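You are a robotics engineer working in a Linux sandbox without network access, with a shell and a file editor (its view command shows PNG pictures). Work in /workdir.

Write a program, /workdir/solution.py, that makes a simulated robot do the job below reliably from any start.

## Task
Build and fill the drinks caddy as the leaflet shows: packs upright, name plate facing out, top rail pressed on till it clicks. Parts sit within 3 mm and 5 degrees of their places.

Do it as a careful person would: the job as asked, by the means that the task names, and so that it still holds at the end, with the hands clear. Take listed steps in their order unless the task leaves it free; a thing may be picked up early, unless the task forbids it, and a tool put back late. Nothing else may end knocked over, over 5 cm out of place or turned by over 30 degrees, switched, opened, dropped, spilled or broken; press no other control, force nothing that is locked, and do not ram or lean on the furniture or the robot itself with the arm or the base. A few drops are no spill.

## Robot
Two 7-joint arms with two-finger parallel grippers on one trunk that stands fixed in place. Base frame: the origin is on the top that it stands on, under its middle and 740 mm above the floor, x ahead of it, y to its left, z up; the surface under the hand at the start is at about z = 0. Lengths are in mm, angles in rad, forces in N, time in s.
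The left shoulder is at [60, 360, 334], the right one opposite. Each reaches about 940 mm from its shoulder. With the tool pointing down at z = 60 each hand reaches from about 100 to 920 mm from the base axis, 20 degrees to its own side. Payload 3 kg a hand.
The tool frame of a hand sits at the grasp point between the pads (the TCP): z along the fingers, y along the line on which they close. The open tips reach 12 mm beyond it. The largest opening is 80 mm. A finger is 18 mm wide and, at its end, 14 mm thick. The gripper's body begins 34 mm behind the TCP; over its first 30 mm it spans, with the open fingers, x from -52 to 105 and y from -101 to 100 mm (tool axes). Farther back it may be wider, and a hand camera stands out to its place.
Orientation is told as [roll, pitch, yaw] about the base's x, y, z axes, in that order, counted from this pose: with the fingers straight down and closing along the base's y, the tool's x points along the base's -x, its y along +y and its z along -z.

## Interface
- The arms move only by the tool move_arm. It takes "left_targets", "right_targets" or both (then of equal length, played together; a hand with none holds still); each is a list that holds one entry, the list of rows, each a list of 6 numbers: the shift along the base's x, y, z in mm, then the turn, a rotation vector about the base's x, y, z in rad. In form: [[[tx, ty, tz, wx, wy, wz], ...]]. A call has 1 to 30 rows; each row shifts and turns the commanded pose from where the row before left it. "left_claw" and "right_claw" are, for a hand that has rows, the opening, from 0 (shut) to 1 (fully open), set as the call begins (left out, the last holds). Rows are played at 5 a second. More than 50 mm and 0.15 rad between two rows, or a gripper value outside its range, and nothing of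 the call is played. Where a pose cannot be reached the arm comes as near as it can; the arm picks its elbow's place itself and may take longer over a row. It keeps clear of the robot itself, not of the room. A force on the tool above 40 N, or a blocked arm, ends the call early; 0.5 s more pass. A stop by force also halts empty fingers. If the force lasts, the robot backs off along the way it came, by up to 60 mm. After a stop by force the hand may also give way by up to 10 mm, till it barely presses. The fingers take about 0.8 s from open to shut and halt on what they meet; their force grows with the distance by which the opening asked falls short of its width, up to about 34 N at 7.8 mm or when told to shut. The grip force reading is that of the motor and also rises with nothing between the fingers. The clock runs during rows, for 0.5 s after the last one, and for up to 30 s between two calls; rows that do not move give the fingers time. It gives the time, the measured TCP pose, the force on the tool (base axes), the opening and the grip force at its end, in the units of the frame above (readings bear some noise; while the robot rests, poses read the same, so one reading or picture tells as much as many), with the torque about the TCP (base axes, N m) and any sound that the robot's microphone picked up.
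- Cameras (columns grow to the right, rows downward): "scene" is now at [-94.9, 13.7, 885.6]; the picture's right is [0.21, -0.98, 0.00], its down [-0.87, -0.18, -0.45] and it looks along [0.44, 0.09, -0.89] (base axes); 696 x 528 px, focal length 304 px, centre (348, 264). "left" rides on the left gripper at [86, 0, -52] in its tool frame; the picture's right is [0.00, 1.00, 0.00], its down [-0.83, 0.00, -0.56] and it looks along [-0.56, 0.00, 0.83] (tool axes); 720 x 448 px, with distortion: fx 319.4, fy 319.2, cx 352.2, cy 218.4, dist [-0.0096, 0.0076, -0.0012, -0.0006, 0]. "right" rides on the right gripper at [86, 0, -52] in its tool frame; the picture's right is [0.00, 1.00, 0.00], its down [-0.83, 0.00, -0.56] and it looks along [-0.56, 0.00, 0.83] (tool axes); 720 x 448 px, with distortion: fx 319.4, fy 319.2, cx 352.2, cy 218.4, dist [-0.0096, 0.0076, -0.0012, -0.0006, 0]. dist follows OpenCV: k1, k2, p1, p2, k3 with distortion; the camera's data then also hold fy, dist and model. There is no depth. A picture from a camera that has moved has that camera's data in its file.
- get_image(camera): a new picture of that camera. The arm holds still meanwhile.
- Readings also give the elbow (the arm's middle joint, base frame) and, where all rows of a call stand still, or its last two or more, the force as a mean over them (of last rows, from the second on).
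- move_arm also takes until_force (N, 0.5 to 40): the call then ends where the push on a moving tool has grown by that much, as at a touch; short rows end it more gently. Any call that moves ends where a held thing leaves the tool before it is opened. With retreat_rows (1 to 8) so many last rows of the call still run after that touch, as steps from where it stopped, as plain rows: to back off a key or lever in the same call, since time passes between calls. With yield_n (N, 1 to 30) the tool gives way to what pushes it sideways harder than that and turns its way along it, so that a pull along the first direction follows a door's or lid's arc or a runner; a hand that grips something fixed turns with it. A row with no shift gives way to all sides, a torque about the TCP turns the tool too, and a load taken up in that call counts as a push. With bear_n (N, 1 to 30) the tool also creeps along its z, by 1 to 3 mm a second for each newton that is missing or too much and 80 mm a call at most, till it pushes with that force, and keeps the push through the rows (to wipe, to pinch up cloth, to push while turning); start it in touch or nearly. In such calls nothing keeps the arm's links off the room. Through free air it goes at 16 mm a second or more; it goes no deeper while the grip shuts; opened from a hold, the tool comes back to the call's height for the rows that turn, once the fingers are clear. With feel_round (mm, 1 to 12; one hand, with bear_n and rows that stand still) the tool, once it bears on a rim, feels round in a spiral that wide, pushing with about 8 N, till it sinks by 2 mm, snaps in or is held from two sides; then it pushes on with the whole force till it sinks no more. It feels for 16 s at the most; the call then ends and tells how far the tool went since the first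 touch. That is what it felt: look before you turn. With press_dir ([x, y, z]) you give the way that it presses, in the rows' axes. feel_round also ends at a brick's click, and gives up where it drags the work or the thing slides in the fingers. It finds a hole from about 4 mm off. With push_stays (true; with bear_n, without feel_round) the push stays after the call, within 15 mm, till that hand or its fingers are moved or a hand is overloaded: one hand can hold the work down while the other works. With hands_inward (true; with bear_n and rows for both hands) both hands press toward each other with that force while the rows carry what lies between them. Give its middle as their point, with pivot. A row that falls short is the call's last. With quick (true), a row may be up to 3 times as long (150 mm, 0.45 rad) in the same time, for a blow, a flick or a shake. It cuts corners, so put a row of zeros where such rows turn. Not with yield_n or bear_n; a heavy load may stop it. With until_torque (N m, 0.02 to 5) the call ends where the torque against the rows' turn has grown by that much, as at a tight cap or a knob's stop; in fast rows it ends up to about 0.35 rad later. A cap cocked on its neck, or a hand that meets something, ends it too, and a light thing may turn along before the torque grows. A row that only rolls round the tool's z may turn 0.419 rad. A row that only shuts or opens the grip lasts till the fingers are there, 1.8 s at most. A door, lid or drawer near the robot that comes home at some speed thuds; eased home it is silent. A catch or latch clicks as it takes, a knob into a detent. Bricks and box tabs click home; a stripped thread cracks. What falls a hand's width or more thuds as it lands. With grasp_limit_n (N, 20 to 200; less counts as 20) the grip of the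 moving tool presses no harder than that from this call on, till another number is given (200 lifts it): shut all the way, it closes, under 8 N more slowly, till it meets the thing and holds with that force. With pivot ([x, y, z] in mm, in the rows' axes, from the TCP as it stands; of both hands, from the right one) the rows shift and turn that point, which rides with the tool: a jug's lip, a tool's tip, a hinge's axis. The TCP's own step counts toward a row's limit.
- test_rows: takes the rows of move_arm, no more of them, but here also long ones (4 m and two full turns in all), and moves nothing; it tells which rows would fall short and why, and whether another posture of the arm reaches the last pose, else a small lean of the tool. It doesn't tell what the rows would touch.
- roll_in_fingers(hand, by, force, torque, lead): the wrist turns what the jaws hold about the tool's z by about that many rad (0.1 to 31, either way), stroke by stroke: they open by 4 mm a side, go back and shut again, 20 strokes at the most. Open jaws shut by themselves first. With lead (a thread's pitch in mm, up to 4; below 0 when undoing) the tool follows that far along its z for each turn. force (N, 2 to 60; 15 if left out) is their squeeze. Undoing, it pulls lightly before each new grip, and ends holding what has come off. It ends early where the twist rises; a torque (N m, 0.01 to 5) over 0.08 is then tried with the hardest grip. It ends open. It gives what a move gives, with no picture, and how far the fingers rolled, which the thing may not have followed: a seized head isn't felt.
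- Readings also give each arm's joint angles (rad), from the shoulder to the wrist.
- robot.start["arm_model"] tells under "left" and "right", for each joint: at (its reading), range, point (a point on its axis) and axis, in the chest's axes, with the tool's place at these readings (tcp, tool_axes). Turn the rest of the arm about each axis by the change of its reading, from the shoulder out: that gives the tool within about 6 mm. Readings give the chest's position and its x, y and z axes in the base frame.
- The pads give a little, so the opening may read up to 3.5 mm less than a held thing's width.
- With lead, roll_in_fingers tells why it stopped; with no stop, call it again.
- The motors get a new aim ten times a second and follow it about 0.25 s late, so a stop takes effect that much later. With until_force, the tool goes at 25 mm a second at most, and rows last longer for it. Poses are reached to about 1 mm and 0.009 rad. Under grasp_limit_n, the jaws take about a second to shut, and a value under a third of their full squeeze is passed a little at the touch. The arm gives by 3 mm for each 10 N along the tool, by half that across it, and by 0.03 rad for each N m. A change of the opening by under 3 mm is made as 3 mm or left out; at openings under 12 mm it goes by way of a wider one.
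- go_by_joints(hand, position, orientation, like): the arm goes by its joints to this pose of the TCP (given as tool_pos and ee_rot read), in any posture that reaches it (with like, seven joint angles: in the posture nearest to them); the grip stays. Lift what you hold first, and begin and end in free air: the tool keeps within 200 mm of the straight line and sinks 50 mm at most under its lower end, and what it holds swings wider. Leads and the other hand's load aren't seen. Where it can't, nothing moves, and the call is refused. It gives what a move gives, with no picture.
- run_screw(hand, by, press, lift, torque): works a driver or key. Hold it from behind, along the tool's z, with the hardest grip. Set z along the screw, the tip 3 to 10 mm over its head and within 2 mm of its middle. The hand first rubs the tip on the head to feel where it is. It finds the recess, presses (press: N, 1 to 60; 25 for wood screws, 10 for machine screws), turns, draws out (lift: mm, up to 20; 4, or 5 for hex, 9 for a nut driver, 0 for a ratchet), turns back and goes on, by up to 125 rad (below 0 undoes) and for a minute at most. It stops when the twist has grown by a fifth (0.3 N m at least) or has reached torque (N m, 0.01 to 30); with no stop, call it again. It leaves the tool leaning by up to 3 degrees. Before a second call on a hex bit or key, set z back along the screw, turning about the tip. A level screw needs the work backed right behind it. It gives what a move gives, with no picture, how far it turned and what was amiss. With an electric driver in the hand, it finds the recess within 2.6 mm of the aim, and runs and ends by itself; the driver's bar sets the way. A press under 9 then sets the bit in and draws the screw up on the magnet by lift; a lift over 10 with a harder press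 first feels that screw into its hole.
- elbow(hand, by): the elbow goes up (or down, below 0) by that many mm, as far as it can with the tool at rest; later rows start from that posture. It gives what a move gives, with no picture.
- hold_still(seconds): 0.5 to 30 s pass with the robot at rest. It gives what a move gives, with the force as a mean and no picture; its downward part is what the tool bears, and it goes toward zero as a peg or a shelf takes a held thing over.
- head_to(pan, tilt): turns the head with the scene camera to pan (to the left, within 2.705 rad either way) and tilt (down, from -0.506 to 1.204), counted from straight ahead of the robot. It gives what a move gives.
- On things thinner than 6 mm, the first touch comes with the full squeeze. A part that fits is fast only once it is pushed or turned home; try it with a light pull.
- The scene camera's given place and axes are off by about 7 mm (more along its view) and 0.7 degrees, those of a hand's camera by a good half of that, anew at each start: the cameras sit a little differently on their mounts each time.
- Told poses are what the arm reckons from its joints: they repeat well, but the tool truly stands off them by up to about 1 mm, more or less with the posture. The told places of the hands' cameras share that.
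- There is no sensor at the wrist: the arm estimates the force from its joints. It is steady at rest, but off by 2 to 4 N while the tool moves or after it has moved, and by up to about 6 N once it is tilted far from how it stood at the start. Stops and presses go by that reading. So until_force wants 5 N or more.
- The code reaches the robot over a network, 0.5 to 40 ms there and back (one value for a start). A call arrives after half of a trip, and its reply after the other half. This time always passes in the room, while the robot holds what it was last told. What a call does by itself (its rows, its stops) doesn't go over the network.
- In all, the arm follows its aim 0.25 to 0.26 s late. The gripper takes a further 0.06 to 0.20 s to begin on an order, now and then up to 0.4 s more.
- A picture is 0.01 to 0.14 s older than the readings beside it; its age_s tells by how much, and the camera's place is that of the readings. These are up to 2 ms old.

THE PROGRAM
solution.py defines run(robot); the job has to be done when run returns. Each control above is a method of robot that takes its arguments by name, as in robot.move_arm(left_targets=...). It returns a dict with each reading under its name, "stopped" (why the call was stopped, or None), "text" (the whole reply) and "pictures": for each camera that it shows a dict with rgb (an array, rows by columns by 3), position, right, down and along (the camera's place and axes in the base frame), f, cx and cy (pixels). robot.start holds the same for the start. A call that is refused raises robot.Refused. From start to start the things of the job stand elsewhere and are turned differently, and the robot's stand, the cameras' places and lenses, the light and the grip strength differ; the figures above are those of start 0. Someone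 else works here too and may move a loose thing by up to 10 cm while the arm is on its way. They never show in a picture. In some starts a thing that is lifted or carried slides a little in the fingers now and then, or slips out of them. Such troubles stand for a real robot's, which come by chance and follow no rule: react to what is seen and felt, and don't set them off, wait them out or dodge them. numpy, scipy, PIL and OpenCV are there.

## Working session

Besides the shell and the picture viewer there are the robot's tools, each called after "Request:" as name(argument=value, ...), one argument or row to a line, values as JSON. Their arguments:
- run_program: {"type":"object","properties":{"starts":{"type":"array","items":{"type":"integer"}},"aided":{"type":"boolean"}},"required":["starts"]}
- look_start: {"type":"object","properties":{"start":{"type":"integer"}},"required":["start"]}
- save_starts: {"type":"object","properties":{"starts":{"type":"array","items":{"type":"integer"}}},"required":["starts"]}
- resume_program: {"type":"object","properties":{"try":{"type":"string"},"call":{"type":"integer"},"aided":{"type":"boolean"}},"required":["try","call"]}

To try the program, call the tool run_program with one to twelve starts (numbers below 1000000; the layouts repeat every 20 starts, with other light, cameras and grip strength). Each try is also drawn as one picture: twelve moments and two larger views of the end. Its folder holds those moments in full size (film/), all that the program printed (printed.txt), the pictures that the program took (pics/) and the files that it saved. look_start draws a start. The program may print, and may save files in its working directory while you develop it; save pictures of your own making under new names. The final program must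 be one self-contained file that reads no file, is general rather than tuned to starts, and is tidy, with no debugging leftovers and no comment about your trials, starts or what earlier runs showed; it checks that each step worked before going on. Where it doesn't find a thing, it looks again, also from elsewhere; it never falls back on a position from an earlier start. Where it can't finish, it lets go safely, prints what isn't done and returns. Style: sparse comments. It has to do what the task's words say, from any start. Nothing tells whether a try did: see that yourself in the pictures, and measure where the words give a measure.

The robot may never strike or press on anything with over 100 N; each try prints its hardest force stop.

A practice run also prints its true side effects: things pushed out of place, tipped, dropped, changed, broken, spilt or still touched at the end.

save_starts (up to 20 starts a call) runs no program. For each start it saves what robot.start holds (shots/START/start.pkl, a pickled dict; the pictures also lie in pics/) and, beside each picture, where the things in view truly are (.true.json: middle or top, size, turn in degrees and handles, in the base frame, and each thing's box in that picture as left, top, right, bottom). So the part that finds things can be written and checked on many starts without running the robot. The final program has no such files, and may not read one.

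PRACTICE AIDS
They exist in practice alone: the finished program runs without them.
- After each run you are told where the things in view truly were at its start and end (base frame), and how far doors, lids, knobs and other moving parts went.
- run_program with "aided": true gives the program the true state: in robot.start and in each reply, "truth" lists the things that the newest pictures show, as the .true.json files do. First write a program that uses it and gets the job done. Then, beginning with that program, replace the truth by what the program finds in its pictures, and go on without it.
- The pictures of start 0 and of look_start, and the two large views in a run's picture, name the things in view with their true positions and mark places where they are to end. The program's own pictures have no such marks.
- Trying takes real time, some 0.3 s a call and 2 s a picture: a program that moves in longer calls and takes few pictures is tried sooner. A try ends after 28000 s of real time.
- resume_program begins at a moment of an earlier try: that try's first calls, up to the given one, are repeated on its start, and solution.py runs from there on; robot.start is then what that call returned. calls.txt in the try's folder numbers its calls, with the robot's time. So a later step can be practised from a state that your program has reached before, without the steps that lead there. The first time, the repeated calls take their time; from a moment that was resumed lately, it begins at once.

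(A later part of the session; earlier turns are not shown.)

Request:
run_program(
  starts=[132,133,134,135,136,137,138,139,125,126,128,129],
)

```text
start 132: the program ran to its end; ended at 1252 s after 384 calls; force stops 0; side effects: none; picture: runs/027_start132/film.png
truly, at the start (base frame, mm): caddy base middle [236.0, 184.0, 9.0], turned -161.0 degrees; long side middle [225.0, 508.0, 37.0], turned -96.0 degrees; long side middle [289.0, 502.0, 37.0], turned -96.0 degrees; thick middle wall middle [359.0, 495.0, 44.0], turned -96.0 degrees; dark divider middle [226.0, -55.0, 33.0], turned 0.0 degrees; dark divider middle [226.0, -195.0, 33.0], turned 0.0 degrees; dark divider middle [272.0, -55.0, 33.0], turned 0.0 degrees; dark divider middle [272.0, -195.0, 33.0], turned 0.0 degrees; dark divider middle [318.0, -55.0, 33.0], turned 0.0 degrees; name plate middle [318.0, -195.0, 27.0], turned -90.0 degrees; orange drink pack middle [537.0, -61.0, 15.0], turned -67.0 degrees; cocoa drink pack middle [380.0, -161.0, 51.0], turned -90.0 degrees; lemon drink pack middle [448.0, -330.0, 23.0], turned 68.0 degrees; mint drink pack middle [399.0, -7.0, 51.0], turned 75.0 degrees; berry drink pack middle [380.0, -233.0, 51.0], turned -90.0 degrees; coffee drink pack middle [465.0, -178.0, 51.0], turned 2.0 degrees
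truly, at the end (base frame, mm): caddy base middle [235.0, 184.0, 9.0], turned -161.0 degrees; long side middle [219.0, 227.0, 37.0], turned -161.0 degrees; long side middle [250.0, 140.0, 37.0], turned -161.0 degrees; thick middle wall middle [371.0, 256.0, 48.0], turned -135.0 degrees; dark divider middle [226.0, -55.0, 33.0], turned 0.0 degrees; dark divider middle [226.0, -195.0, 33.0], turned 0.0 degrees; dark divider middle [272.0, -55.0, 33.0], turned 0.0 degrees; dark divider middle [272.0, -195.0, 33.0], turned 0.0 degrees; dark divider middle [318.0, -55.0, 33.0], turned 0.0 degrees; name plate middle [214.0, 241.0, 27.0], turned -161.0 degrees; orange drink pack middle [537.0, -61.0, 15.0], turned -67.0 degrees; cocoa drink pack middle [380.0, -161.0, 51.0], turned -90.0 degrees; lemon drink pack middle [448.0, -330.0, 23.0], turned 68.0 degrees; mint drink pack middle [399.0, -7.0, 51.0], turned 75.0 degrees; berry drink pack middle [567.0, -250.0, 41.0], turned 180.0 degrees; coffee drink pack middle [465.0, -178.0, 51.0], turned 2.0 degrees
Trying again: test drop
Trying again: no grip suits the malt
Trying again: no grip suits the malt
Trying again: no grip suits the malt
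Trying again: no grip suits the malt
Trying again: test drop
Trying again: the middle wall is not to be found
Trying again: the middle wall is not to be found
Trying again: the middle wall is not to be found
Trying again: the middle wall is not to be found
Trying again: the middle wall is not to be found
Trying again: the middle wall is not to be found
= o(s, *a, **k); log('      lag', G(s.aim, s.T), 'q', s.q); return r
  File "solution.py", line 1030, in rows
    self.call("move_arm", **{self.side + "_targets": [steps]}, **options)
    ~~~~~~~~~^^^^^^^^^^^^^^^^^^^^^^^^^^^^^^^^^^^^^^^^^^^^^^^^^^^^^^^^^^^^
  File "solution.py", line 961, in call
    reply = getattr(self.robot, control)(**arguments)
  File "solution.py", line 2292, in g
    if time.time() - D.t0 > D.limit: D.limit = 1e9; raise RuntimeError('real time limit')
                                                    ^^^^^^^^^^^^^^^^^^^^^^^^^^^^^^^^^^^^^
RuntimeError: real time limit

start 133: the program ran to its end; ended at 1828 s after 651 calls; force stops 0; side effects: none; picture: runs/027_start133/film.png
truly, at the start (base frame, mm): caddy base middle [293.0, 187.0, 9.0], turned 6.0 degrees; long side middle [230.0, 497.0, 37.0], turned -95.0 degrees; long side middle [295.0, 492.0, 37.0], turned -95.0 degrees; thick middle wall middle [364.0, 486.0, 44.0], turned -95.0 degrees; dark divider middle [226.0, -55.0, 33.0], turned 0.0 degrees; dark divider middle [226.0, -195.0, 33.0], turned 0.0 degrees; dark divider middle [272.0, -55.0, 33.0], turned 0.0 degrees; dark divider middle [272.0, -195.0, 33.0], turned 0.0 degrees; dark divider middle [318.0, -55.0, 33.0], turned 0.0 degrees; name plate middle [318.0, -195.0, 27.0], turned -90.0 degrees; orange drink pack middle [271.0, 74.0,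 22.0], turned 12.0 degrees; cocoa drink pack middle [380.0, -141.0, 51.0], turned 176.0 degrees; lemon drink pack middle [446.0, -233.0, 51.0], turned -90.0 degrees; mint drink pack middle [407.0, 10.0, 51.0], turned 92.0 degrees; berry drink pack middle [390.0, -247.0, 51.0], turned 43.0 degrees; coffee drink pack middle [375.0, -67.0, 51.0], turned 158.0 degrees
truly, at the end (base frame, mm): caddy base middle [291.0, 187.0, 9.0], turned 6.0 degrees; long side middle [286.0, 227.0, 37.0], turned -175.0 degrees; long side middle [294.0, 146.0, 37.0], turned -175.0 degrees; thick middle wall middle [290.0, 186.0, 44.0], turned -175.0 degrees; dark divider middle [291.0, 187.0, 41.0], turned 5.0 degrees; dark divider middle [346.0, 192.0, 41.0], turned 6.0 degrees; dark divider middle [235.0, 181.0, 41.0], turned 6.0 degrees; dark divider middle [402.0, 197.0, 41.0], turned 5.0 degrees; dark divider middle [179.0, 176.0, 41.0], turned 6.0 degrees; name plate middle [296.0, 126.0, 27.0], turned 6.0 degrees; orange drink pack middle [209.0, 156.0, 59.0], turned -174.0 degrees; cocoa drink pack middle [265.0, 160.0, 59.0], turned -175.0 degrees; lemon drink pack middle [321.0, 165.0, 59.0], turned 5.0 degrees; mint drink pack middle [376.0, 172.0, 59.0], turned 5.0 degrees; berry drink pack middle [205.0, 201.0, 59.0], turned -174.0 degrees; coffee drink pack middle [261.0, 207.0, 59.0], turned -174.0 degrees
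Trying again: test drop
Trying again: it slipped out of the fingers
Trying again: test drop
Trying again: test drop

start 134: the program ran to its end; ended at 1664 s after 502 calls; force stops 0; side effects: none; picture: runs/027_start134/film.png
truly, at the start (base frame, mm): caddy base middle [298.0, 180.0, 9.0], turned -88.0 degrees; long side middle [238.0, 485.0, 37.0], turned -90.0 degrees; long side middle [303.0, 485.0, 37.0], turned -90.0 degrees; thick middle wall middle [373.0, 485.0, 44.0], turned -90.0 degrees; dark divider middle [226.0, -55.0, 33.0], turned 0.0 degrees; dark divider middle [226.0, -195.0, 33.0], turned 0.0 degrees; dark divider middle [272.0, -55.0, 33.0], turned 0.0 degrees; dark divider middle [272.0, -195.0, 33.0], turned 0.0 degrees; dark divider middle [318.0, -55.0, 33.0], turned 0.0 degrees; name plate middle [318.0, -195.0, 27.0], turned -90.0 degrees; orange drink pack middle [466.0, -189.0, 51.0], turned -65.0 degrees; cocoa drink pack middle [412.0, -150.0, 51.0], turned -94.0 degrees; lemon drink pack middle [468.0, -252.0, 51.0], turned 25.0 degrees; mint drink pack middle [380.0, -17.0, 51.0], turned -90.0 degrees; berry drink pack middle [408.0, -255.0, 51.0], turned 104.0 degrees; coffee drink pack middle [419.0, 47.0, 41.0], turned 91.0 degrees
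truly, at the end (base frame, mm): caddy base middle [298.0, 180.0, 9.0], turned -88.0 degrees; long side middle [339.0, 182.0, 37.0], turned -88.0 degrees; long side middle [257.0, 179.0, 37.0], turned 92.0 degrees; thick middle wall middle [298.0, 179.0, 44.0], turned 92.0 degrees; dark divider middle [298.0, 180.0, 41.0], turned -88.0 degrees; dark divider middle [297.0, 236.0, 41.0], turned -88.0 degrees; dark divider middle [302.0, 68.0, 41.0], turned 92.0 degrees; dark divider middle [295.0, 292.0, 41.0], turned -88.0 degrees; dark divider middle [300.0, 124.0, 41.0], turned 92.0 degrees; name plate middle [237.0, 178.0, 27.0], turned -89.0 degrees; orange drink pack middle [274.0, 264.0, 59.0], turned -89.0 degrees; cocoa drink pack middle [275.0, 208.0, 59.0], turned -88.0 degrees; lemon drink pack middle [276.0, 151.0, 59.0], turned -88.0 degrees; mint drink pack middle [278.0, 96.0, 59.0], turned -88.0 degrees; berry drink pack middle [319.0, 265.0, 59.0], turned -88.0 degrees; coffee drink pack middle [320.0, 209.0, 59.0], turned 92.0 degrees
Trying again: test drop
Trying again: test drop
Trying again: test drop

start 135: the program ran to its end; ended at 1938 s after 605 calls; force stops 2, the hardest at 40 N; side effects: none; picture: runs/027_start135/film.png
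truly, at the start (base frame, mm): caddy base middle [293.0, 180.0, 9.0], turned -90.0 degrees; long side middle [231.0, 506.0, 37.0], turned -91.0 degrees; long side middle [296.0, 505.0, 37.0], turned -91.0 degrees; thick middle wall middle [366.0, 504.0, 44.0], turned -91.0 degrees; dark divider middle [226.0, -55.0, 33.0], turned 0.0 degrees; dark divider middle [226.0, -195.0, 33.0], turned 0.0 degrees; dark divider middle [272.0, -55.0, 33.0], turned 0.0 degrees; dark divider middle [272.0, -195.0, 33.0], turned 0.0 degrees; dark divider middle [318.0, -55.0, 33.0], turned 0.0 degrees; name plate middle [318.0, -195.0, 27.0], turned -90.0 degrees; orange drink pack middle [446.0, -89.0, 51.0], turned -90.0 degrees; cocoa drink pack middle [367.0, -95.0, 51.0], turned -4.0 degrees; lemon drink pack middle [446.0, -233.0, 51.0], turned -90.0 degrees; mint drink pack middle [366.0, -24.0, 51.0], turned -25.0 degrees; berry drink pack middle [380.0, -233.0, 51.0], turned -90.0 degrees; coffee drink pack middle [358.0, -153.0, 51.0], turned -3.0 degrees
truly, at the end (base frame, mm): caddy base middle [293.0, 182.0, 9.0], turned -90.0 degrees; long side middle [334.0, 182.0, 37.0], turned 90.0 degrees; long side middle [252.0, 183.0, 37.0], turned 90.0 degrees; thick middle wall middle [293.0, 182.0, 44.0], turned 90.0 degrees; dark divider middle [294.0, 295.0, 41.0], turned -90.0 degrees; dark divider middle [293.0, 239.0, 41.0], turned -90.0 degrees; dark divider middle [293.0, 183.0, 41.0], turned -90.0 degrees; dark divider middle [293.0, 127.0, 41.0], turned -90.0 degrees; dark divider middle [293.0, 71.0, 41.0], turned -90.0 degrees; name plate middle [232.0, 182.0, 27.0], turned -90.0 degrees; orange drink pack middle [270.0, 266.0, 59.0], turned -89.0 degrees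; cocoa drink pack middle [270.0, 211.0, 59.0], turned -90.0 degrees; lemon drink pack middle [270.0, 154.0, 59.0], turned -90.0 degrees; mint drink pack middle [270.0, 98.0, 59.0], turned -90.0 degrees; berry drink pack middle [316.0, 267.0, 59.0], turned 90.0 degrees; coffee drink pack middle [317.0, 210.0, 59.0], turned -90.0 degrees
Trying again: test drop
Trying again: the name plate lay where no grip suited it
Trying again: test drop

start 136: the program ran to its end; ended at 1942 s after 649 calls; force stops 2, the hardest at 40 N; side effects: none; picture: runs/027_start136/film.png
truly, at the start (base frame, mm): caddy base middle [274.0, 189.0, 9.0], turned -165.0 degrees; long side middle [224.0, 507.0, 37.0], turned -85.0 degrees; long side middle [289.0, 512.0, 37.0], turned -85.0 degrees; thick middle wall middle [359.0, 519.0, 44.0], turned -85.0 degrees; dark divider middle [222.0, -61.0, 33.0], turned 2.0 degrees; dark divider middle [227.0, -200.0, 33.0], turned 2.0 degrees; dark divider middle [268.0, -59.0, 33.0], turned 2.0 degrees; dark divider middle [273.0, -199.0, 33.0], turned 2.0 degrees; dark divider middle [314.0, -57.0, 33.0], turned 2.0 degrees; name plate middle [319.0, -197.0, 27.0], turned -88.0 degrees; orange drink pack middle [443.0, -87.0, 51.0], turned -88.0 degrees; cocoa drink pack middle [369.0, -201.0, 51.0], turned 171.0 degrees; lemon drink pack middle [544.0, -210.0, 23.0], turned 117.0 degrees; mint drink pack middle [375.0, -17.0, 51.0], turned -88.0 degrees; berry drink pack middle [396.0, -261.0, 51.0], turned -89.0 degrees; coffee drink pack middle [445.0, -159.0, 51.0], turned -88.0 degrees
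truly, at the end (base frame, mm): caddy base middle [277.0, 191.0, 9.0], turned -166.0 degrees; long side middle [287.0, 151.0, 37.0], turned -166.0 degrees; long side middle [267.0, 230.0, 37.0], turned -166.0 degrees; thick middle wall middle [277.0, 190.0, 44.0], turned -166.0 degrees; dark divider middle [278.0, 190.0, 41.0], turned 14.0 degrees; dark divider middle [386.0, 219.0, 41.0], turned -166.0 degrees; dark divider middle [223.0, 177.0, 41.0], turned 14.0 degrees; dark divider middle [331.0, 204.0, 41.0], turned -165.0 degrees; dark divider middle [169.0, 163.0, 41.0], turned 14.0 degrees; name plate middle [261.0, 252.0, 27.0], turned -166.0 degrees; orange drink pack middle [351.0, 383.0, 23.0], turned -8.0 degrees; cocoa drink pack middle [299.0, 221.0, 59.0], turned -166.0 degrees; lemon drink pack middle [247.0, 206.0, 59.0], turned 14.0 degrees; mint drink pack middle [190.0, 192.0, 59.0], turned 14.0 degrees; berry drink pack middle [365.0, 189.0, 59.0], turned -166.0 degrees; coffee drink pack middle [310.0, 176.0, 59.0], turned 15.0 degrees
Trying again: test drop
Trying again: the left hand has no clear way
Trying again: test drop
Trying again: the divider lay where no grip suited it
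Trying again: the divider lay where no grip suited it
Trying again: the divider lay where no grip suited it
Trying again: the divider lay where no grip suited it
Trying again: the divider lay where no grip suited it
Trying again: test drop
Trying again: test drop
^^^^^^^^^^^^^^^^^^^^^^^^^^^^^^^^^^^^^^^^^^^^^^^^^^^^^^^^^^^^^^^^^^^^^
              orientation=Rotation.from_matrix(told[:3, :3] @ DOWN).as_euler("xyz").tolist())
              ^^^^^^^^^^^^^^^^^^^^^^^^^^^^^^^^^^^^^^^^^^^^^^^^^^^^^^^^^^^^^^^^^^^^^^^^^^^^^^^
  File "solution.py", line 961, in call
    reply = getattr(self.robot, control)(**arguments)
  File "solution.py", line 2292, in g
    if time.time() - D.t0 > D.limit: D.limit = 1e9; raise RuntimeError('real time limit')
                                                    ^^^^^^^^^^^^^^^^^^^^^^^^^^^^^^^^^^^^^
RuntimeError: real time limit

start 137: the program ran to its end; ended at 792 s after 304 calls; force stops 0; side effects: none; picture: runs/027_start137/film.png
truly, at the start (base frame, mm): caddy base middle [298.0, 159.0, 9.0], turned 179.0 degrees; long side middle [232.0, 469.0, 37.0], turned -89.0 degrees; long side middle [297.0, 470.0, 37.0], turned -89.0 degrees; thick middle wall middle [367.0, 472.0, 44.0], turned -89.0 degrees; dark divider middle [226.0, -55.0, 33.0], turned 0.0 degrees; dark divider middle [226.0, -195.0, 33.0], turned 0.0 degrees; dark divider middle [272.0, -55.0, 33.0], turned 0.0 degrees; dark divider middle [272.0, -195.0, 33.0], turned 0.0 degrees; dark divider middle [318.0, -55.0, 33.0], turned 0.0 degrees; name plate middle [318.0, -195.0, 27.0], turned -90.0 degrees; orange drink pack middle [446.0, -89.0, 51.0], turned -90.0 degrees; cocoa drink pack middle [380.0, -161.0, 51.0], turned -90.0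 degrees; lemon drink pack middle [501.0, -329.0, 13.0], turned -160.0 degrees; mint drink pack middle [365.0, -22.0, 51.0], turned -31.0 degrees; berry drink pack middle [369.0, -264.0, 51.0], turned 134.0 degrees; coffee drink pack middle [446.0, -161.0, 51.0], turned -90.0 degrees
truly, at the end (base frame, mm): caddy base middle [297.0, 159.0, 9.0], turned 179.0 degrees; long side middle [296.0, 117.0, 37.0], turned 179.0 degrees; long side middle [297.0, 199.0, 37.0], turned 179.0 degrees; thick middle wall middle [296.0, 158.0, 44.0], turned 179.0 degrees; dark divider middle [296.0, 159.0, 41.0], turned -1.0 degrees; dark divider middle [409.0, 158.0, 41.0], turned -1.0 degrees; dark divider middle [240.0, 159.0, 41.0], turned -1.0 degrees; dark divider middle [352.0, 158.0, 41.0], turned -1.0 degrees; dark divider middle [221.0, 45.0, 53.0], turned -2.0 degrees; name plate middle [297.0, 220.0, 27.0], turned 179.0 degrees; orange drink pack middle [446.0, -89.0, 51.0], turned -90.0 degrees; cocoa drink pack middle [567.0, -250.0, 41.0], turned 180.0 degrees; lemon drink pack middle [501.0, -329.0, 13.0], turned -160.0 degrees; mint drink pack middle [365.0, -22.0, 51.0], turned -31.0 degrees; berry drink pack middle [369.0, -264.0, 51.0], turned 134.0 degrees; coffee drink pack middle [446.0, -161.0, 51.0], turned -90.0 degrees
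Trying again: test drop
Trying again: test drop
Trying again: no grip suits the divider
Trying again: no grip suits the divider
Trying again: no grip suits the divider
Trying again: no grip suits the divider
Trying again: no grip suits the divider
Trying again: no grip suits the divider
Trying again: no grip suits the divider
Trying again: no grip suits the divider
Trying again: no grip suits the divider
Trying again: no grip suits the divider
Trying again: no grip suits the divider
Trying again: no grip suits the divider
Giving up: no grip suits the divider
Not done: divider, berry, coffee, chai, malt, orange, cocoa, lemon, mint, top rail

start 138: the program ran to its end; ended at 1819 s after 571 calls; force stops 3, the hardest at 40 N; side effects: none; picture: runs/027_start138/film.png
truly, at the start (base frame, mm): caddy base middle [258.0, 92.0, 9.0], turned -31.0 degrees; long side middle [231.0, 388.0, 37.0], turned -86.0 degrees; long side middle [296.0, 392.0, 37.0], turned -86.0 degrees; thick middle wall middle [366.0, 396.0, 44.0], turned -86.0 degrees; dark divider middle [226.0, -155.0, 33.0], turned 0.0 degrees; dark divider middle [226.0, -295.0, 33.0], turned 0.0 degrees; dark divider middle [272.0, -155.0, 33.0], turned 0.0 degrees; dark divider middle [272.0, -295.0, 33.0], turned 0.0 degrees; dark divider middle [318.0, -155.0, 33.0], turned 0.0 degrees; name plate middle [318.0, -295.0, 27.0], turned -90.0 degrees; orange drink pack middle [446.0, -189.0, 51.0], turned -90.0 degrees; cocoa drink pack middle [380.0, -261.0, 51.0], turned -90.0 degrees; lemon drink pack middle [444.0, -437.0, 23.0], turned 75.0 degrees; mint drink pack middle [403.0, -93.0, 51.0], turned 80.0 degrees; berry drink pack middle [380.0, -333.0, 51.0], turned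 -90.0 degrees; coffee drink pack middle [531.0, -295.0, 13.0], turned 67.0 degrees
truly, at the end (base frame, mm): caddy base middle [257.0, 93.0, 9.0], turned -31.0 degrees; long side middle [236.0, 57.0, 37.0], turned 149.0 degrees; long side middle [279.0, 127.0, 37.0], turned 149.0 degrees; thick middle wall middle [257.0, 92.0, 44.0], turned 149.0 degrees; dark divider middle [257.0, 92.0, 41.0], turned -31.0 degrees; dark divider middle [306.0, 63.0, 41.0], turned -31.0 degrees; dark divider middle [162.0, 150.0, 41.0], turned 149.0 degrees; dark divider middle [354.0, 34.0, 41.0], turned -31.0 degrees; dark divider middle [209.0, 122.0, 41.0], turned 149.0 degrees; name plate middle [227.0, 43.0, 27.0], turned -31.0 degrees; orange drink pack middle [446.0, -189.0, 51.0], turned -90.0 degrees; cocoa drink pack middle [568.0, -501.0, 41.0], turned -90.0 degrees; lemon drink pack middle [444.0, -437.0, 23.0], turned 75.0 degrees; mint drink pack middle [403.0, -93.0, 51.0], turned 80.0 degrees; berry drink pack middle [198.0, 156.0, 59.0], turned -31.0 degrees; coffee drink pack middle [568.0, -351.0, 41.0], turned 0.0 degrees
Trying again: test drop
Trying again: test drop
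Trying again: test drop
Trying again: it stopped 50 mm above its place
Trying again: test drop
Trying again: the divider lay where no grip suited it
Trying again: the divider lay where no grip suited it
Trying again: the divider lay where no grip suited it
Trying again: test drop
^^^^^^^^^^^^^^^^^^^^^^^^^^^^^^^^^^^^^^^^^^^^^^^^^^^^^^^^^^^^^^^^^^^^^
              orientation=Rotation.from_matrix(told[:3, :3] @ DOWN).as_euler("xyz").tolist())
              ^^^^^^^^^^^^^^^^^^^^^^^^^^^^^^^^^^^^^^^^^^^^^^^^^^^^^^^^^^^^^^^^^^^^^^^^^^^^^^^
  File "solution.py", line 961, in call
    reply = getattr(self.robot, control)(**arguments)
  File "solution.py", line 2292, in g
    if time.time() - D.t0 > D.limit: D.limit = 1e9; raise RuntimeError('real time limit')
                                                    ^^^^^^^^^^^^^^^^^^^^^^^^^^^^^^^^^^^^^
RuntimeError: real time limit

start 139: the program ran to its end; ended at 637 s after 235 calls; force stops 0; side effects: none; picture: runs/027_start139/film.png
truly, at the start (base frame, mm): caddy base middle [305.0, 182.0, 9.0], turned 83.0 degrees; long side middle [233.0, 485.0, 37.0], turned -87.0 degrees; long side middle [298.0, 488.0, 37.0], turned -87.0 degrees; thick middle wall middle [368.0, 491.0, 44.0], turned -87.0 degrees; dark divider middle [226.0, -55.0, 33.0], turned 0.0 degrees; dark divider middle [226.0, -195.0, 33.0], turned 0.0 degrees; dark divider middle [272.0, -55.0, 33.0], turned 0.0 degrees; dark divider middle [272.0, -195.0, 33.0], turned 0.0 degrees; dark divider middle [318.0, -55.0, 33.0], turned 0.0 degrees; name plate middle [318.0, -195.0, 27.0], turned -90.0 degrees; orange drink pack middle [380.0, -81.0, 51.0], turned -2.0 degrees; cocoa drink pack middle [380.0, -161.0, 51.0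], turned -90.0 degrees; lemon drink pack middle [433.0, -331.0, 23.0], turned 86.0 degrees; mint drink pack middle [380.0, -17.0, 51.0], turned -90.0 degrees; berry drink pack middle [376.0, -258.0, 51.0], turned -59.0 degrees; coffee drink pack middle [446.0, -161.0, 51.0], turned -90.0 degrees
truly, at the end (base frame, mm): caddy base middle [305.0, 181.0, 9.0], turned 83.0 degrees; long side middle [264.0, 185.0, 37.0], turned 83.0 degrees; long side middle [331.0, 341.0, 15.0], turned -177.0 degrees; thick middle wall middle [366.0, 510.0, 44.0], turned -87.0 degrees; dark divider middle [226.0, -55.0, 33.0], turned 0.0 degrees; dark divider middle [226.0, -195.0, 33.0], turned 0.0 degrees; dark divider middle [272.0, -55.0, 33.0], turned 0.0 degrees; dark divider middle [272.0, -195.0, 33.0], turned 0.0 degrees; dark divider middle [318.0, -55.0, 33.0], turned 0.0 degrees; name plate middle [365.0, 173.0, 27.0], turned 83.0 degrees; orange drink pack middle [380.0, -81.0, 51.0], turned -2.0 degrees; cocoa drink pack middle [380.0, -161.0, 51.0], turned -90.0 degrees; lemon drink pack middle [433.0, -331.0, 23.0], turned 86.0 degrees; mint drink pack middle [380.0, -17.0, 51.0], turned -90.0 degrees; berry drink pack middle [568.0, -251.0, 41.0], turned 0.0 degrees; coffee drink pack middle [446.0, -161.0, 51.0], turned -90.0 degrees
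Trying again: test drop
Trying again: the long side is not to be found
Trying again: the long side is not to be found
Trying again: no grip suits the long side
Trying again: no grip suits the long side
Trying again: no grip suits the long side
Trying again: no grip suits the long side
Trying again: no grip suits the long side
Trying again: no grip suits the long side
Trying again: no grip suits the long side
Trying again: no grip suits the long side
Trying again: no grip suits the long side
Giving up: no grip suits the long side
Not done: long side, middle wall, divider, divider, divider, divider, divider, berry, coffee, chai, malt, orange, cocoa, lemon, mint, top rail

start 125: the program ran to its end; ended at 1289 s after 412 calls; force stops 0; side effects: none; picture: runs/027_start125/film.png
truly, at the start (base frame, mm): caddy base middle [232.0, 89.0, 9.0], turned -157.0 degrees; long side middle [228.0, 383.0, 37.0], turned -86.0 degrees; long side middle [292.0, 387.0, 37.0], turned -86.0 degrees; thick middle wall middle [362.0, 392.0, 44.0], turned -86.0 degrees; dark divider middle [225.0, -158.0, 33.0], turned -3.0 degrees; dark divider middle [217.0, -298.0, 33.0], turned -3.0 degrees; dark divider middle [271.0, -161.0, 33.0], turned -3.0 degrees; dark divider middle [263.0, -300.0, 33.0], turned -3.0 degrees; dark divider middle [317.0, -163.0, 33.0], turned -3.0 degrees; name plate middle [309.0, -303.0, 27.0], turned -93.0 degrees; orange drink pack middle [529.0, -169.0, 15.0], turned 113.0 degrees; cocoa drink pack middle [365.0, -304.0, 51.0], turned -80.0 degrees; lemon drink pack middle [519.0, -387.0, 13.0], turned 75.0 degrees; mint drink pack middle [365.0, -128.0, 51.0], turned -117.0 degrees; berry drink pack middle [354.0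, -369.0, 51.0], turned 5.0 degrees; coffee drink pack middle [417.0, -169.0, 51.0], turned 88.0 degrees
truly, at the end (base frame, mm): caddy base middle [233.0, 90.0, 9.0], turned -158.0 degrees; long side middle [220.0, 123.0, 37.0], turned -158.0 degrees; long side middle [250.0, 47.0, 37.0], turned -158.0 degrees; thick middle wall middle [248.0, 74.0, 41.0], turned -158.0 degrees; dark divider middle [225.0, -158.0, 33.0], turned -3.0 degrees; dark divider middle [217.0, -298.0, 33.0], turned -3.0 degrees; dark divider middle [271.0, -161.0, 33.0], turned -3.0 degrees; dark divider middle [263.0, -300.0, 33.0], turned -3.0 degrees; dark divider middle [317.0, -163.0, 33.0], turned -3.0 degrees; name plate middle [210.0, 146.0, 27.0], turned -157.0 degrees; orange drink pack middle [529.0, -169.0, 15.0], turned 113.0 degrees; cocoa drink pack middle [567.0, -250.0, 41.0], turned 180.0 degrees; lemon drink pack middle [519.0, -387.0, 13.0], turned 75.0 degrees; mint drink pack middle [365.0, -128.0, 51.0], turned -117.0 degrees; berry drink pack middle [354.0, -369.0, 51.0], turned 5.0 degrees; coffee drink pack middle [417.0, -169.0, 51.0], turned 88.0 degrees
Looking again: a name plate is missing
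Trying again: test drop
Trying again: test drop
Trying again: test drop
Trying again: the middle wall is not to be found
Trying again: the middle wall is not to be found
Trying again: the middle wall is not to be found
Trying again: the middle wall is not to be found
Trying again: the middle wall is not to be found
Trying again: the middle wall is not to be found
= o(s, *a, **k); log('      lag', G(s.aim, s.T), 'q', s.q); return r
  File "solution.py", line 1030, in rows
    self.call("move_arm", **{self.side + "_targets": [steps]}, **options)
    ~~~~~~~~~^^^^^^^^^^^^^^^^^^^^^^^^^^^^^^^^^^^^^^^^^^^^^^^^^^^^^^^^^^^^
  File "solution.py", line 961, in call
    reply = getattr(self.robot, control)(**arguments)
  File "solution.py", line 2292, in g
    if time.time() - D.t0 > D.limit: D.limit = 1e9; raise RuntimeError('real time limit')
                                                    ^^^^^^^^^^^^^^^^^^^^^^^^^^^^^^^^^^^^^
RuntimeError: real time limit

start 126: the program ran to its end; ended at 2134 s after 689 calls; force stops 0; side effects: none; picture: runs/027_start126/film.png
truly, at the start (base frame, mm): caddy base middle [243.0, 84.0, 9.0], turned 155.0 degrees; long side middle [229.0, 412.0, 37.0], turned -90.0 degrees; long side middle [294.0, 412.0, 37.0], turned -90.0 degrees; thick middle wall middle [364.0, 412.0, 44.0], turned -90.0 degrees; dark divider middle [226.0, -155.0, 33.0], turned 0.0 degrees; dark divider middle [226.0, -295.0, 33.0], turned 0.0 degrees; dark divider middle [272.0, -155.0, 33.0], turned 0.0 degrees; dark divider middle [272.0, -295.0, 33.0], turned 0.0 degrees; dark divider middle [318.0, -155.0, 33.0], turned 0.0 degrees; name plate middle [318.0, -295.0, 27.0], turned -90.0 degrees; orange drink pack middle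 [443.0, -46.0, 41.0], turned -7.0 degrees; cocoa drink pack middle [363.0, -261.0, 51.0], turned 18.0 degrees; lemon drink pack middle [524.0, -318.0, 13.0], turned -85.0 degrees; mint drink pack middle [469.0, -184.0, 51.0], turned -68.0 degrees; berry drink pack middle [371.0, -325.0, 51.0], turned 77.0 degrees; coffee drink pack middle [446.0, -261.0, 51.0], turned -90.0 degrees
truly, at the end (base frame, mm): caddy base middle [243.0, 85.0, 9.0], turned 156.0 degrees; long side middle [260.0, 122.0, 37.0], turned 155.0 degrees; long side middle [226.0, 48.0, 37.0], turned 155.0 degrees; thick middle wall middle [243.0, 85.0, 44.0], turned -25.0 degrees; dark divider middle [141.0, 131.0, 41.0], turned -25.0 degrees; dark divider middle [293.0, 62.0, 41.0], turned -24.0 degrees; dark divider middle [191.0, 108.0, 41.0], turned 156.0 degrees; dark divider middle [345.0, 39.0, 41.0], turned -24.0 degrees; dark divider middle [243.0, 85.0, 41.0], turned -25.0 degrees; name plate middle [268.0, 140.0, 27.0], turned 156.0 degrees; orange drink pack middle [392.0, -38.0, 13.0], turned -10.0 degrees; cocoa drink pack middle [278.0, 94.0, 59.0], turned -24.0 degrees; lemon drink pack middle [228.0, 118.0, 59.0], turned -24.0 degrees; mint drink pack middle [176.0, 140.0, 59.0], turned -25.0 degrees; berry drink pack middle [310.0, 29.0, 59.0], turned -24.0 degrees; coffee drink pack middle [259.0, 54.0, 59.0], turned 156.0 degrees
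Trying again: test drop
Trying again: test drop
Trying again: test drop
Trying again: test drop
Trying again: the divider lay where no grip suited it
Trying again: test drop
Trying again: the orange lay where no grip suited it
^^^^^^^^^^^^^^^^^^^^^^^^^^^^^^^^^^^^^^^^^^^^^^^^^^^^^^^^^^^^^^^^^^^^^
              orientation=Rotation.from_matrix(told[:3, :3] @ DOWN).as_euler("xyz").tolist())
              ^^^^^^^^^^^^^^^^^^^^^^^^^^^^^^^^^^^^^^^^^^^^^^^^^^^^^^^^^^^^^^^^^^^^^^^^^^^^^^^
  File "solution.py", line 961, in call
    reply = getattr(self.robot, control)(**arguments)
  File "solution.py", line 2292, in g
    if time.time() - D.t0 > D.limit: D.limit = 1e9; raise RuntimeError('real time limit')
                                                    ^^^^^^^^^^^^^^^^^^^^^^^^^^^^^^^^^^^^^
RuntimeError: real time limit

start 128: the program did not end by itself; ended at 1421 s after 578 calls; force stops 0; side effects: none; picture: runs/027_start128/film.png
truly, at the start (base frame, mm): caddy base middle [258.0, 195.0, 9.0], turned 178.0 degrees; long side middle [233.0, 507.0, 37.0], turned -90.0 degrees; long side middle [298.0, 507.0, 37.0], turned -90.0 degrees; thick middle wall middle [368.0, 508.0, 44.0], turned -90.0 degrees; dark divider middle [226.0, -55.0, 33.0], turned 0.0 degrees; dark divider middle [226.0, -195.0, 33.0], turned 0.0 degrees; dark divider middle [272.0, -55.0, 33.0], turned 0.0 degrees; dark divider middle [272.0, -195.0, 33.0], turned 0.0 degrees; dark divider middle [318.0, -55.0, 33.0], turned 0.0 degrees; name plate middle [318.0, -195.0, 27.0], turned -90.0 degrees; orange drink pack middle [457.0, -92.0, 51.0], turned -123.0 degrees; cocoa drink pack middle [396.0, -165.0, 51.0], turned 37.0 degrees; lemon drink pack middle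 [446.0, -233.0, 51.0], turned -90.0 degrees; mint drink pack middle [420.0, -23.0, 51.0], turned 106.0 degrees; berry drink pack middle [380.0, -233.0, 51.0], turned -90.0 degrees; coffee drink pack middle [544.0, -144.0, 23.0], turned 0.0 degrees
truly, at the end (base frame, mm): caddy base middle [259.0, 196.0, 9.0], turned 178.0 degrees; long side middle [257.0, 154.0, 37.0], turned 178.0 degrees; long side middle [261.0, 237.0, 37.0], turned 178.0 degrees; thick middle wall middle [259.0, 196.0, 44.0], turned 178.0 degrees; dark divider middle [147.0, 200.0, 41.0], turned 177.0 degrees; dark divider middle [371.0, 191.0, 41.0], turned -3.0 degrees; dark divider middle [259.0, 195.0, 41.0], turned -3.0 degrees; dark divider middle [315.0, 193.0, 41.0], turned -2.0 degrees; dark divider middle [203.0, 198.0, 41.0], turned -2.0 degrees; name plate middle [262.0, 257.0, 27.0], turned 178.0 degrees; orange drink pack middle [457.0, -92.0, 51.0], turned -123.0 degrees; cocoa drink pack middle [477.0, 313.0, 23.0], turned -5.0 degrees; lemon drink pack middle [233.0, 220.0, 59.0], turned -2.0 degrees; mint drink pack middle [177.0, 221.0, 59.0], turned 178.0 degrees; berry drink pack middle [341.0, 168.0, 59.0], turned 179.0 degrees; coffee drink pack middle [287.0, 171.0, 59.0], turned 178.0 degrees
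Trying again: test drop
Trying again: the name plate is the wrong way round
Trying again: test drop
Trying again: test drop

start 129: the simulator could not run this start; take another
```

```bash
cd /workdir; for s in 132 133 134 135 136 137 138 139 125 126 128; do echo "== $s $(tail -1 runs/027_start$s/log.txt | cut -c1-60)"; grep -hE "DROPPED|found again|RIGHT WALL|dragged" runs/027_start$s/log.txt | cut -c1-190; done; tail -5 runs/027_start128/log.txt | cut -c1-200; tail -3 runs/027_start128/printed.txt
```

```text
== 132 [384 1252s r6101] END
[88 215s r632] DROPPED name plate 15 of 41 [431.  -22.1 193.5 -13.4  37.8  40.5] on base [-115.2  259.3  194.2  -13.4   37.8 -158.9]
[105 246s r731] found again [ 440.9   -5.5   94.6  -90.1   -0.  -144.9]  lost: []
[213 599s r1699] DROPPED middle wall 10 of 15 [321.1 263.  145.7  -0.4  -3.6  37.6] on base [-108.2  -45.3  145.6   -0.4   -3.6 -161.9]
    log('FIND AGAIN', thing.name, P(thing.T)); o(s, thing); log('found again', P(thing.T), nearest(thing), 'lost:', [t.name for t in s.things if t.lost]); overlay('again_' + thing.name, D.la
== 133 [651 1828s r4835] END
[79 190s r554] DROPPED name plate 8 of 20 [ 337.7 -130.5  232.2   -0.1   -1.8  -67.8] on base [  11.8 -320.3  232.2   -0.    -1.8  -73.5]
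[91 208s r664] found again [ 346.1 -184.5   53.7  -90.6  -71.1    8.8]  lost: []
[125 292s r925] found again [ 374.5 -145.7   13.2   89.6    0.3    9. ]  lost: []
[165 415s r1346] found again [ 373.8 -139.1   12.9   89.9    0.1    8.7]  lost: []
[363 876s r2237] DROPPED divider 24 of 29 [319.1 167.9 118.7   4.1  -2.3 -62.2] on base [ 27.  -21.7 118.8   4.1  -2.3 -67.7]
[375 893s r2581] found again [264.7  97.8  44.7 102.7  -1.1  18.4]  lost: []
[560 1498s r4085] DROPPED cocoa 16 of 17 [ 265.1  161.   110.     0.     0.  -174.6] on base [-27.7 -23.6 110.1   0.    0.  179.9]
[577 1542s r4312] found again [265.4 160.9  17.7   0.2  -0.    5.2]  lost: []
== 134 [502 1664s r5023] END
[130 306s r732] DROPPED long side 11 of 30 [345.4 442.9 154.6   0.2  -5.1  38. ] on base [-261.9   55.3  154.7    0.2   -5.1  126.3]
[142 324s r1086] found again [ 301.8  427.2   45.8 -103.1  -12.1   50.6]  lost: []
[188 470s r1353] DROPPED middle wall 28 of 29 [298.1 181.6 140.5  -0.1   0.1 -88.6] on base [ -0.7   0.1 140.6  -0.1   0.1  -0.2]
[203 498s r1833] found again [297.6 180.1   9.9   0.2  -0.   91.7]  lost: []
[270 746s r2671] DROPPED divider 11 of 16 [280.3 126.  125.    2.5  -3.9  22.8] on base [ 54.  -19.  125.7   2.5  -3.9 111.2]
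[280 763s r2861] found again [ 258.8  108.1   67.8  -77.9   15.1 -141. ]  lost: []
== 135 [605 1938s r5132] END
[81 196s r556] DROPPED name plate 17 of 19 [232.1 180.6 119.8   0.2   0.1 -90.2] on base [ -0.3 -60.8 120.    0.1  -0.   -0.1]
[93 215s r673] found again [211.1 186.    2.5 -90.   -0.   95.3]  lost: []
[104 297s r808] dragged [-12.42 -61.4    0.08  -0.03  -0.01   0.  ]
[118 326s r1002] found again [201.6 137.7   2.5 -90.   -0.   95.5]  lost: []
[243 628s r1520] DROPPED middle wall 22 of 29 [336.1 234.6 145.1   1.3  -2.4 -52.7] on base [-52.6  42.9 145.9   1.3  -2.4  37.6]
[259 652s r1954] found again [353.2 277.9  28.5 105.6  -2.9  98.1]  lost: []
[309 786s r2304] found again [292.4 182.3   0.2   0.    0.  -90.4]  lost: []
[335 885s r2773] DROPPED (tipped) wall [ 0. 41. 10.  0.  0.  0.]
[352 927s r2858] RIGHT WALL left [  0. -41.  10.   0.   0.   0.] 22
[361 942s r2882] RIGHT WALL left [ 0. 41. 10.  0.  0.  0.] 73
== 136 [649 1942s r6033] END
[145 335s r777] DROPPED middle wall 9 of 16 [361.8 317.7 153.5   0.2  -0.2  51.2] on base [-113.6 -102.1  153.6    0.2   -0.2 -143.1]
[161 358s r1194] found again [287.7 296.9  11.  -84.8  -1.5  21.5]  lost: []
[277 686s r2247] DROPPED divider 14 of 26 [313.7  81.1 143.2  12.1 -16.2  -4.5] on base [ -8.  114.9 143.5  12.1 -16.2 161.1]
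[287 701s r2575] found again [344.5  73.9   2.7  88.7  -0.1  13.5]  lost: []
[339 873s r3000] dragged [0. 0. 0. 0. 0. 0.]
[350 919s r3125] dragged [58.34 14.03  0.26  1.26  0.43  0.  ]
[364 939s r3318] found again [ 373.4   81.5    2.4  -88.    -0.  -166.6]  lost: []
[376 992s r3468] dragged [0. 0. 0. 0. 0. 0.]
[383 1015s r3730] dragged [54.22 31.39  0.64  1.97  0.43 -0.  ]
[398 1058s r4006] found again [379.5  83.7   3.1  89.9  -0.1  13.2]  lost: []
[406 1122s r4220] dragged [46.13 66.24 -0.12  0.11  0.09 -0.  ]
[421 1169s r4470] found again [384.1  88.    2.7  90.    0.   13. ]  lost: []
[488 1452s r5030] DROPPED chai 9 of 19 [ 421.7 -126.6  216.3    0.3   -8.4  -13.3] on base [-61.2 342.9 216.2   0.3  -8.4 152.3]
[500 1474s r5104] found again [ 406.2 -127.9   32.5  136.7   89.7  -60.9]  lost: []
[631 1873s r5874] DROPPED orange 16 of 18 [ 353.   233.2  111.3    0.1    0.  -165.9] on base [-84.1 -22.8 111.    0.1   0.   -0.2]
[647 1902s r5972] found again [356.7 423.5  22.7  89.9  -0.   -7.7]  lost: []
== 137 [304 792s r3833] END
[150 341s r791] DROPPED middle wall 5 of 17 [380.  416.4 164.3  -0.2  -0.3  75.4] on base [ -78.2 -258.8  164.5   -0.2   -0.3 -103.8]
[162 357s r1279] found again [382.9 417.3  10.    0.   -0.1  76.3]  lost: []
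[267 687s r2432] DROPPED divider 6 of 12 [223.7  90.5 208.    0.3   0.   89.3] on base [ 72.   69.3 208.1   0.3   0.  -90.1]
[283 718s r2715] found again [221.8  68.3  53.6   9.9  89.9 -82.3]  lost: []
== 138 [571 1819s r6052] END
[82 206s r569] DROPPED name plate 11 of 21 [250.2 -28.2 251.7   2.2 -16.9  -3. ] on base [  55.6 -106.7  252.2    2.2  -16.9   28.1]
[94 224s r674] found again [265.8 -30.4   0.2  -0.1  -0.  168.5]  lost: []
[126 320s r824] DROPPED long side 11 of 24 [318.8 313.9 202.6   0.5  -2.8  49.3] on base [-62.4 221.4 203.3   0.5  -2.8  80.6]
[142 342s r1202] found again [295.7 310.4  22.2 -89.8   0.1  95.2]  lost: []
[214 516s r1536] DROPPED middle wall 6 of 22 [374.3 338.6 165.4  -0.1  -0.9  71. ] on base [-28.8 271.2 165.8  -0.1  -0.9 102.4]
[230 537s r1910] found again [374.7 351.2  10.1   0.1  -0.   75.3]  lost: ['top rail']
[240 581s r2065] found again [439.5 398.9  10.5  -0.1   0.1  93. ]  lost: []
[305 802s r2717] DROPPED divider 9 of 13 [222.5  68.7 118.7  -1.7   8.3  69.2] on base [-17.5 -37.7 119.1  -1.7   8.3 100.5]
[330 877s r3172] found again [ 213.2 -106.9   19.1 -109.9    0.1   76. ]  lost: []
[351 942s r3700] found again [ 198.6 -105.1   14.3 -106.2    0.2   75.8]  lost: []
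[355 955s r3794] dragged [ -1.86  62.35 -11.31   4.17  15.68   0.  ]
[365 982s r4056] found again [197.4 -98.    3.8 -91.9   0.   77.8]  lost: []
[435 1318s r4933] dragged [12.67 58.65 -0.84  0.42  1.84  0.  ]
[445 1337s r5030] found again [198.3 -94.1   3.7 -91.7   0.2  77.8]  lost: []
[449 1380s r5095] dragged [12.67 58.64 -0.73  0.52  1.6  -0.  ]
[461 1403s r5206] found again [198.  -92.1   3.7 -90.8   0.2  77.8]  lost: []
[522 1660s r5669] DROPPED chai 18 of 22 [332.   63.6 130.9   3.6  -1.7 -17.2] on base [ 78.3  14.4 130.9   3.6  -1.7  14. ]
[534 1681s r5748] found again [413.6  16.4  22.9 -75.2  89.8 -74.9]  lost: []
== 139 [235 637s r4980] END
[130 311s r791] DROPPED long side 15 of 32 [360.4 389.1 189.7   1.   -4.7  16.3] on base [214.3 -30.1 189.6   1.   -4.7 -66.7]
[144 330s r1178] found again [ 332.9  316.3   45.9  146.7    0.1 -177.6]  lost: []
[232 632s r3840] found again [238.8 491.3   4.1  90.    0.   92.9]  lost: []
== 125 [412 1289s r6094] END
[113 285s r747] DROPPED name plate 9 of 20 [ 297.4  -42.5  184.1   -0.1   34.3 -109.5] on base [ -9.7 146.9 184.3  -0.1  34.3  47.8]
[125 304s r827] found again [361.8  32.7  11.8  82.2  12.6 -96.7]  lost: []
[215 541s r1331] DROPPED long side 11 of 17 [323.7 189.4 185.8  -0.7   0.9  50. ] on base [-122.3  -57.   185.6   -0.7    0.9 -152.5]
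[232 571s r1728] found again [359.3 136.8  21.3  93.8   3.7  69.4]  lost: []
[280 712s r2014] DROPPED middle wall 13 of 15 [232.6  89.5 140.8   0.1   0.1  22.5] on base [   0.6    0.   140.6    0.1    0.1 -179.9]
    log('FIND AGAIN', thing.name, P(thing.T)); o(s, thing); log('found again', P(thing.T), nearest(thing), 'lost:', [t.name for t in s.things if t.lost]); overlay('again_' + thing.name, D.la
== 126 [689 2134s r6012] END
[155 353s r813] DROPPED middle wall 12 of 20 [340.  200.  153.7   0.1  -0.9  21.3] on base [ -40.1 -145.2  153.3    0.1   -0.9 -134.3]
[170 381s r1275] found again [320.8 191.5  17.6 -87.1   4.4  10.3]  lost: []
[218 549s r1708] DROPPED (tipped) wall [  0.  41.  10.   0.   0. 180.]
[230 581s r1773] RIGHT WALL right [  0. -41.  10.   0.   0. 180.] 49
[239 597s r1795] RIGHT WALL right [  0.  41.  10.   0.   0. 180.] 74
[256 622s r1871] found again [243.   84.2  -0.    0.    0.  155.5]  lost: []
[287 702s r2001] DROPPED divider 8 of 10 [243.3  84.4  87.1  -0.1  -0.1  65.3] on base [  0.    0.5  87.7  -0.1  -0.1 -90.2]
[297 718s r2147] found again [ 245.5   62.7   64.4    0.2   -0.2 -110.2]  lost: []
[328 820s r2551] DROPPED divider 10 of 11 [243.8  84.8  87.8   0.    0.2  65.6] on base [ -0.   -0.1  88.5   0.    0.2 -89.9]
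[357 900s r3051] found again [263.4 148.3  -0.7   0.    0.  155.5]  lost: []
[365 947s r3150] DROPPED divider 9 of 16 [ 299.8 -109.9  215.5    0.1   -0.9   77.6] on base [-132.9  153.1  215.2    0.1   -0.9  -77.8]
[375 963s r3340] found again [ 291.7 -134.    22.5   89.8   -0.    82.8]  lost: []
[466 1421s r4410] dragged [14.95 32.76  0.74  0.03 -0.01  0.  ]
[483 1466s r4704] found again [242.9  85.2  18.4   0.   -0.1  65.3]  lost: []
[562 1728s r5182] DROPPED berry 8 of 20 [ 406.  -131.2  202.1    3.4  -11.5   49.6] on base [-238.4  128.2  201.8    3.4  -11.5 -105.7]
[574 1752s r5255] found again [395.4 -99.4  25.6 -98.6   0.7   9.6]  lost: []
[675 2064s r5879] found again [444.9 -31.2  13.   90.1   0.1 170. ]  lost: []
[685 2123s r5996] dragged [-63.6 -49.7   0.    0.    0.    0. ]
    log('FIND AGAIN', thing.name, P(thing.T)); o(s, thing); log('found again', P(thing.T), nearest(thing), 'lost:', [t.name for t in s.things if t.lost]); overlay('again_' + thing.name, D.la
== 128 [578 1421s r3444] spot base pic 122 True sup 0.79 [259.2 195
[73 176s r524] DROPPED name plate 5 of 18 [ 328.  -128.3  170.4    2.4    4.4 -103.6] on base [-80.4 320.8 170.6   2.3   4.3  78.2]
[83 194s r646] found again [ 320.6 -110.    21.7  105.9   -0.7   69.2]  lost: []
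[260 642s r1566] DROPPED (tipped) wall [  0. -41.  10.   0.   0. 180.]
[272 675s r1652] RIGHT WALL right [  0. -41.  10.   0.   0. 180.] 24
[315 772s r1954] found again [319.2 -54.6  10.4  -9.7  -0.3  90.1]  lost: []
[487 1194s r2870] DROPPED chai 12 of 34 [ 529.9  -70.4  209.5    5.9  -12.6 -129.8] on base [-281.3  254.9  209.4    5.9  -12.6   52.6]
[500 1227s r3063] found again [ 517.8 -192.3   22.4 -100.3   89.8   -9. ]  lost: []
[564 1390s r3406] DROPPED cocoa 28 of 34 [ 351.1  183.3  166.6   -3.4    1.9 -175.7] on base [-91.8   8.8 166.9  -3.4   1.9   6.6]
[575 1417s r3434]     move_arm r 9 {'right_claw': 1.0} p [402.3, 209.5, 186.9] F [3.5, 1.0, -1.3] w 79.9 gf 0.0  
[575 1417s r3434]       lag [-0.11  0.23 -0.06  0.07 -0.12  0.01] q [0.91 1.1  0.07 0.69 0.23 1.98 0.46]
[577 1421s r3438]     move_arm r 14 {'right_claw': 1.0} p [346.8, 181.8, 196.7] F [0.5, 0.5, 0.1] w 79.9 gf 0.0  
[577 1421s r3438]       lag [-0.12 -0.38 -0.2   0.1   0.24  0.07] q [ 1.18  0.31 -0.14  2.08  0.59  0.67  1.64]
[578 1421s r3444] spot base pic 122 True sup 0.79 [259.2 195.8   0.3   0.    0.  177.7] moved [-0.59 -0.07  0.6   0.    0.    0.06] 
Trying again: the name plate is the wrong way round
Trying again: test drop
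Trying again: test drop
```

```bash
cd /workdir && ls runs/027_start128 | grep -v '^o[0-9]' | grep -v state_ ; tail -5 runs/027_start128/calls.txt | cut -c1-250; ls runs/027_start129 2>/dev/null | head; free -g; nproc; ls runs/027_start128/pics | tail -3; df -h /workdir | tail -1; du -sh runs
```

```text
calls.txt
film
film.png
log.txt
pics
printed.txt
solution.py
views.pkl
574 1414.7 s get_image
575 1417.1 s move_arm
576 1417.1 s get_image
577 1420.6 s move_arm
578 1420.6 s get_image
log.txt
o022_spot_nameplate.jpg
o023_spot_cocoa.jpg
o024_grasp_cocoa.jpg
o025_spot_cocoa.jpg
o026_spot_nameplate.jpg
o027_grasp_nameplate.jpg
o027_spot_base.jpg
o028_grasp_nameplate.jpg
o028_spot_base.jpg
               total        used        free      shared  buff/cache   available
Mem:               3           0           3           0           0           3
Swap:              0           0           0
2
628_right.png
630_right.json
630_right.png
/dev/vda        252G  5.0G   77G   7% /
3.4G	runs
```

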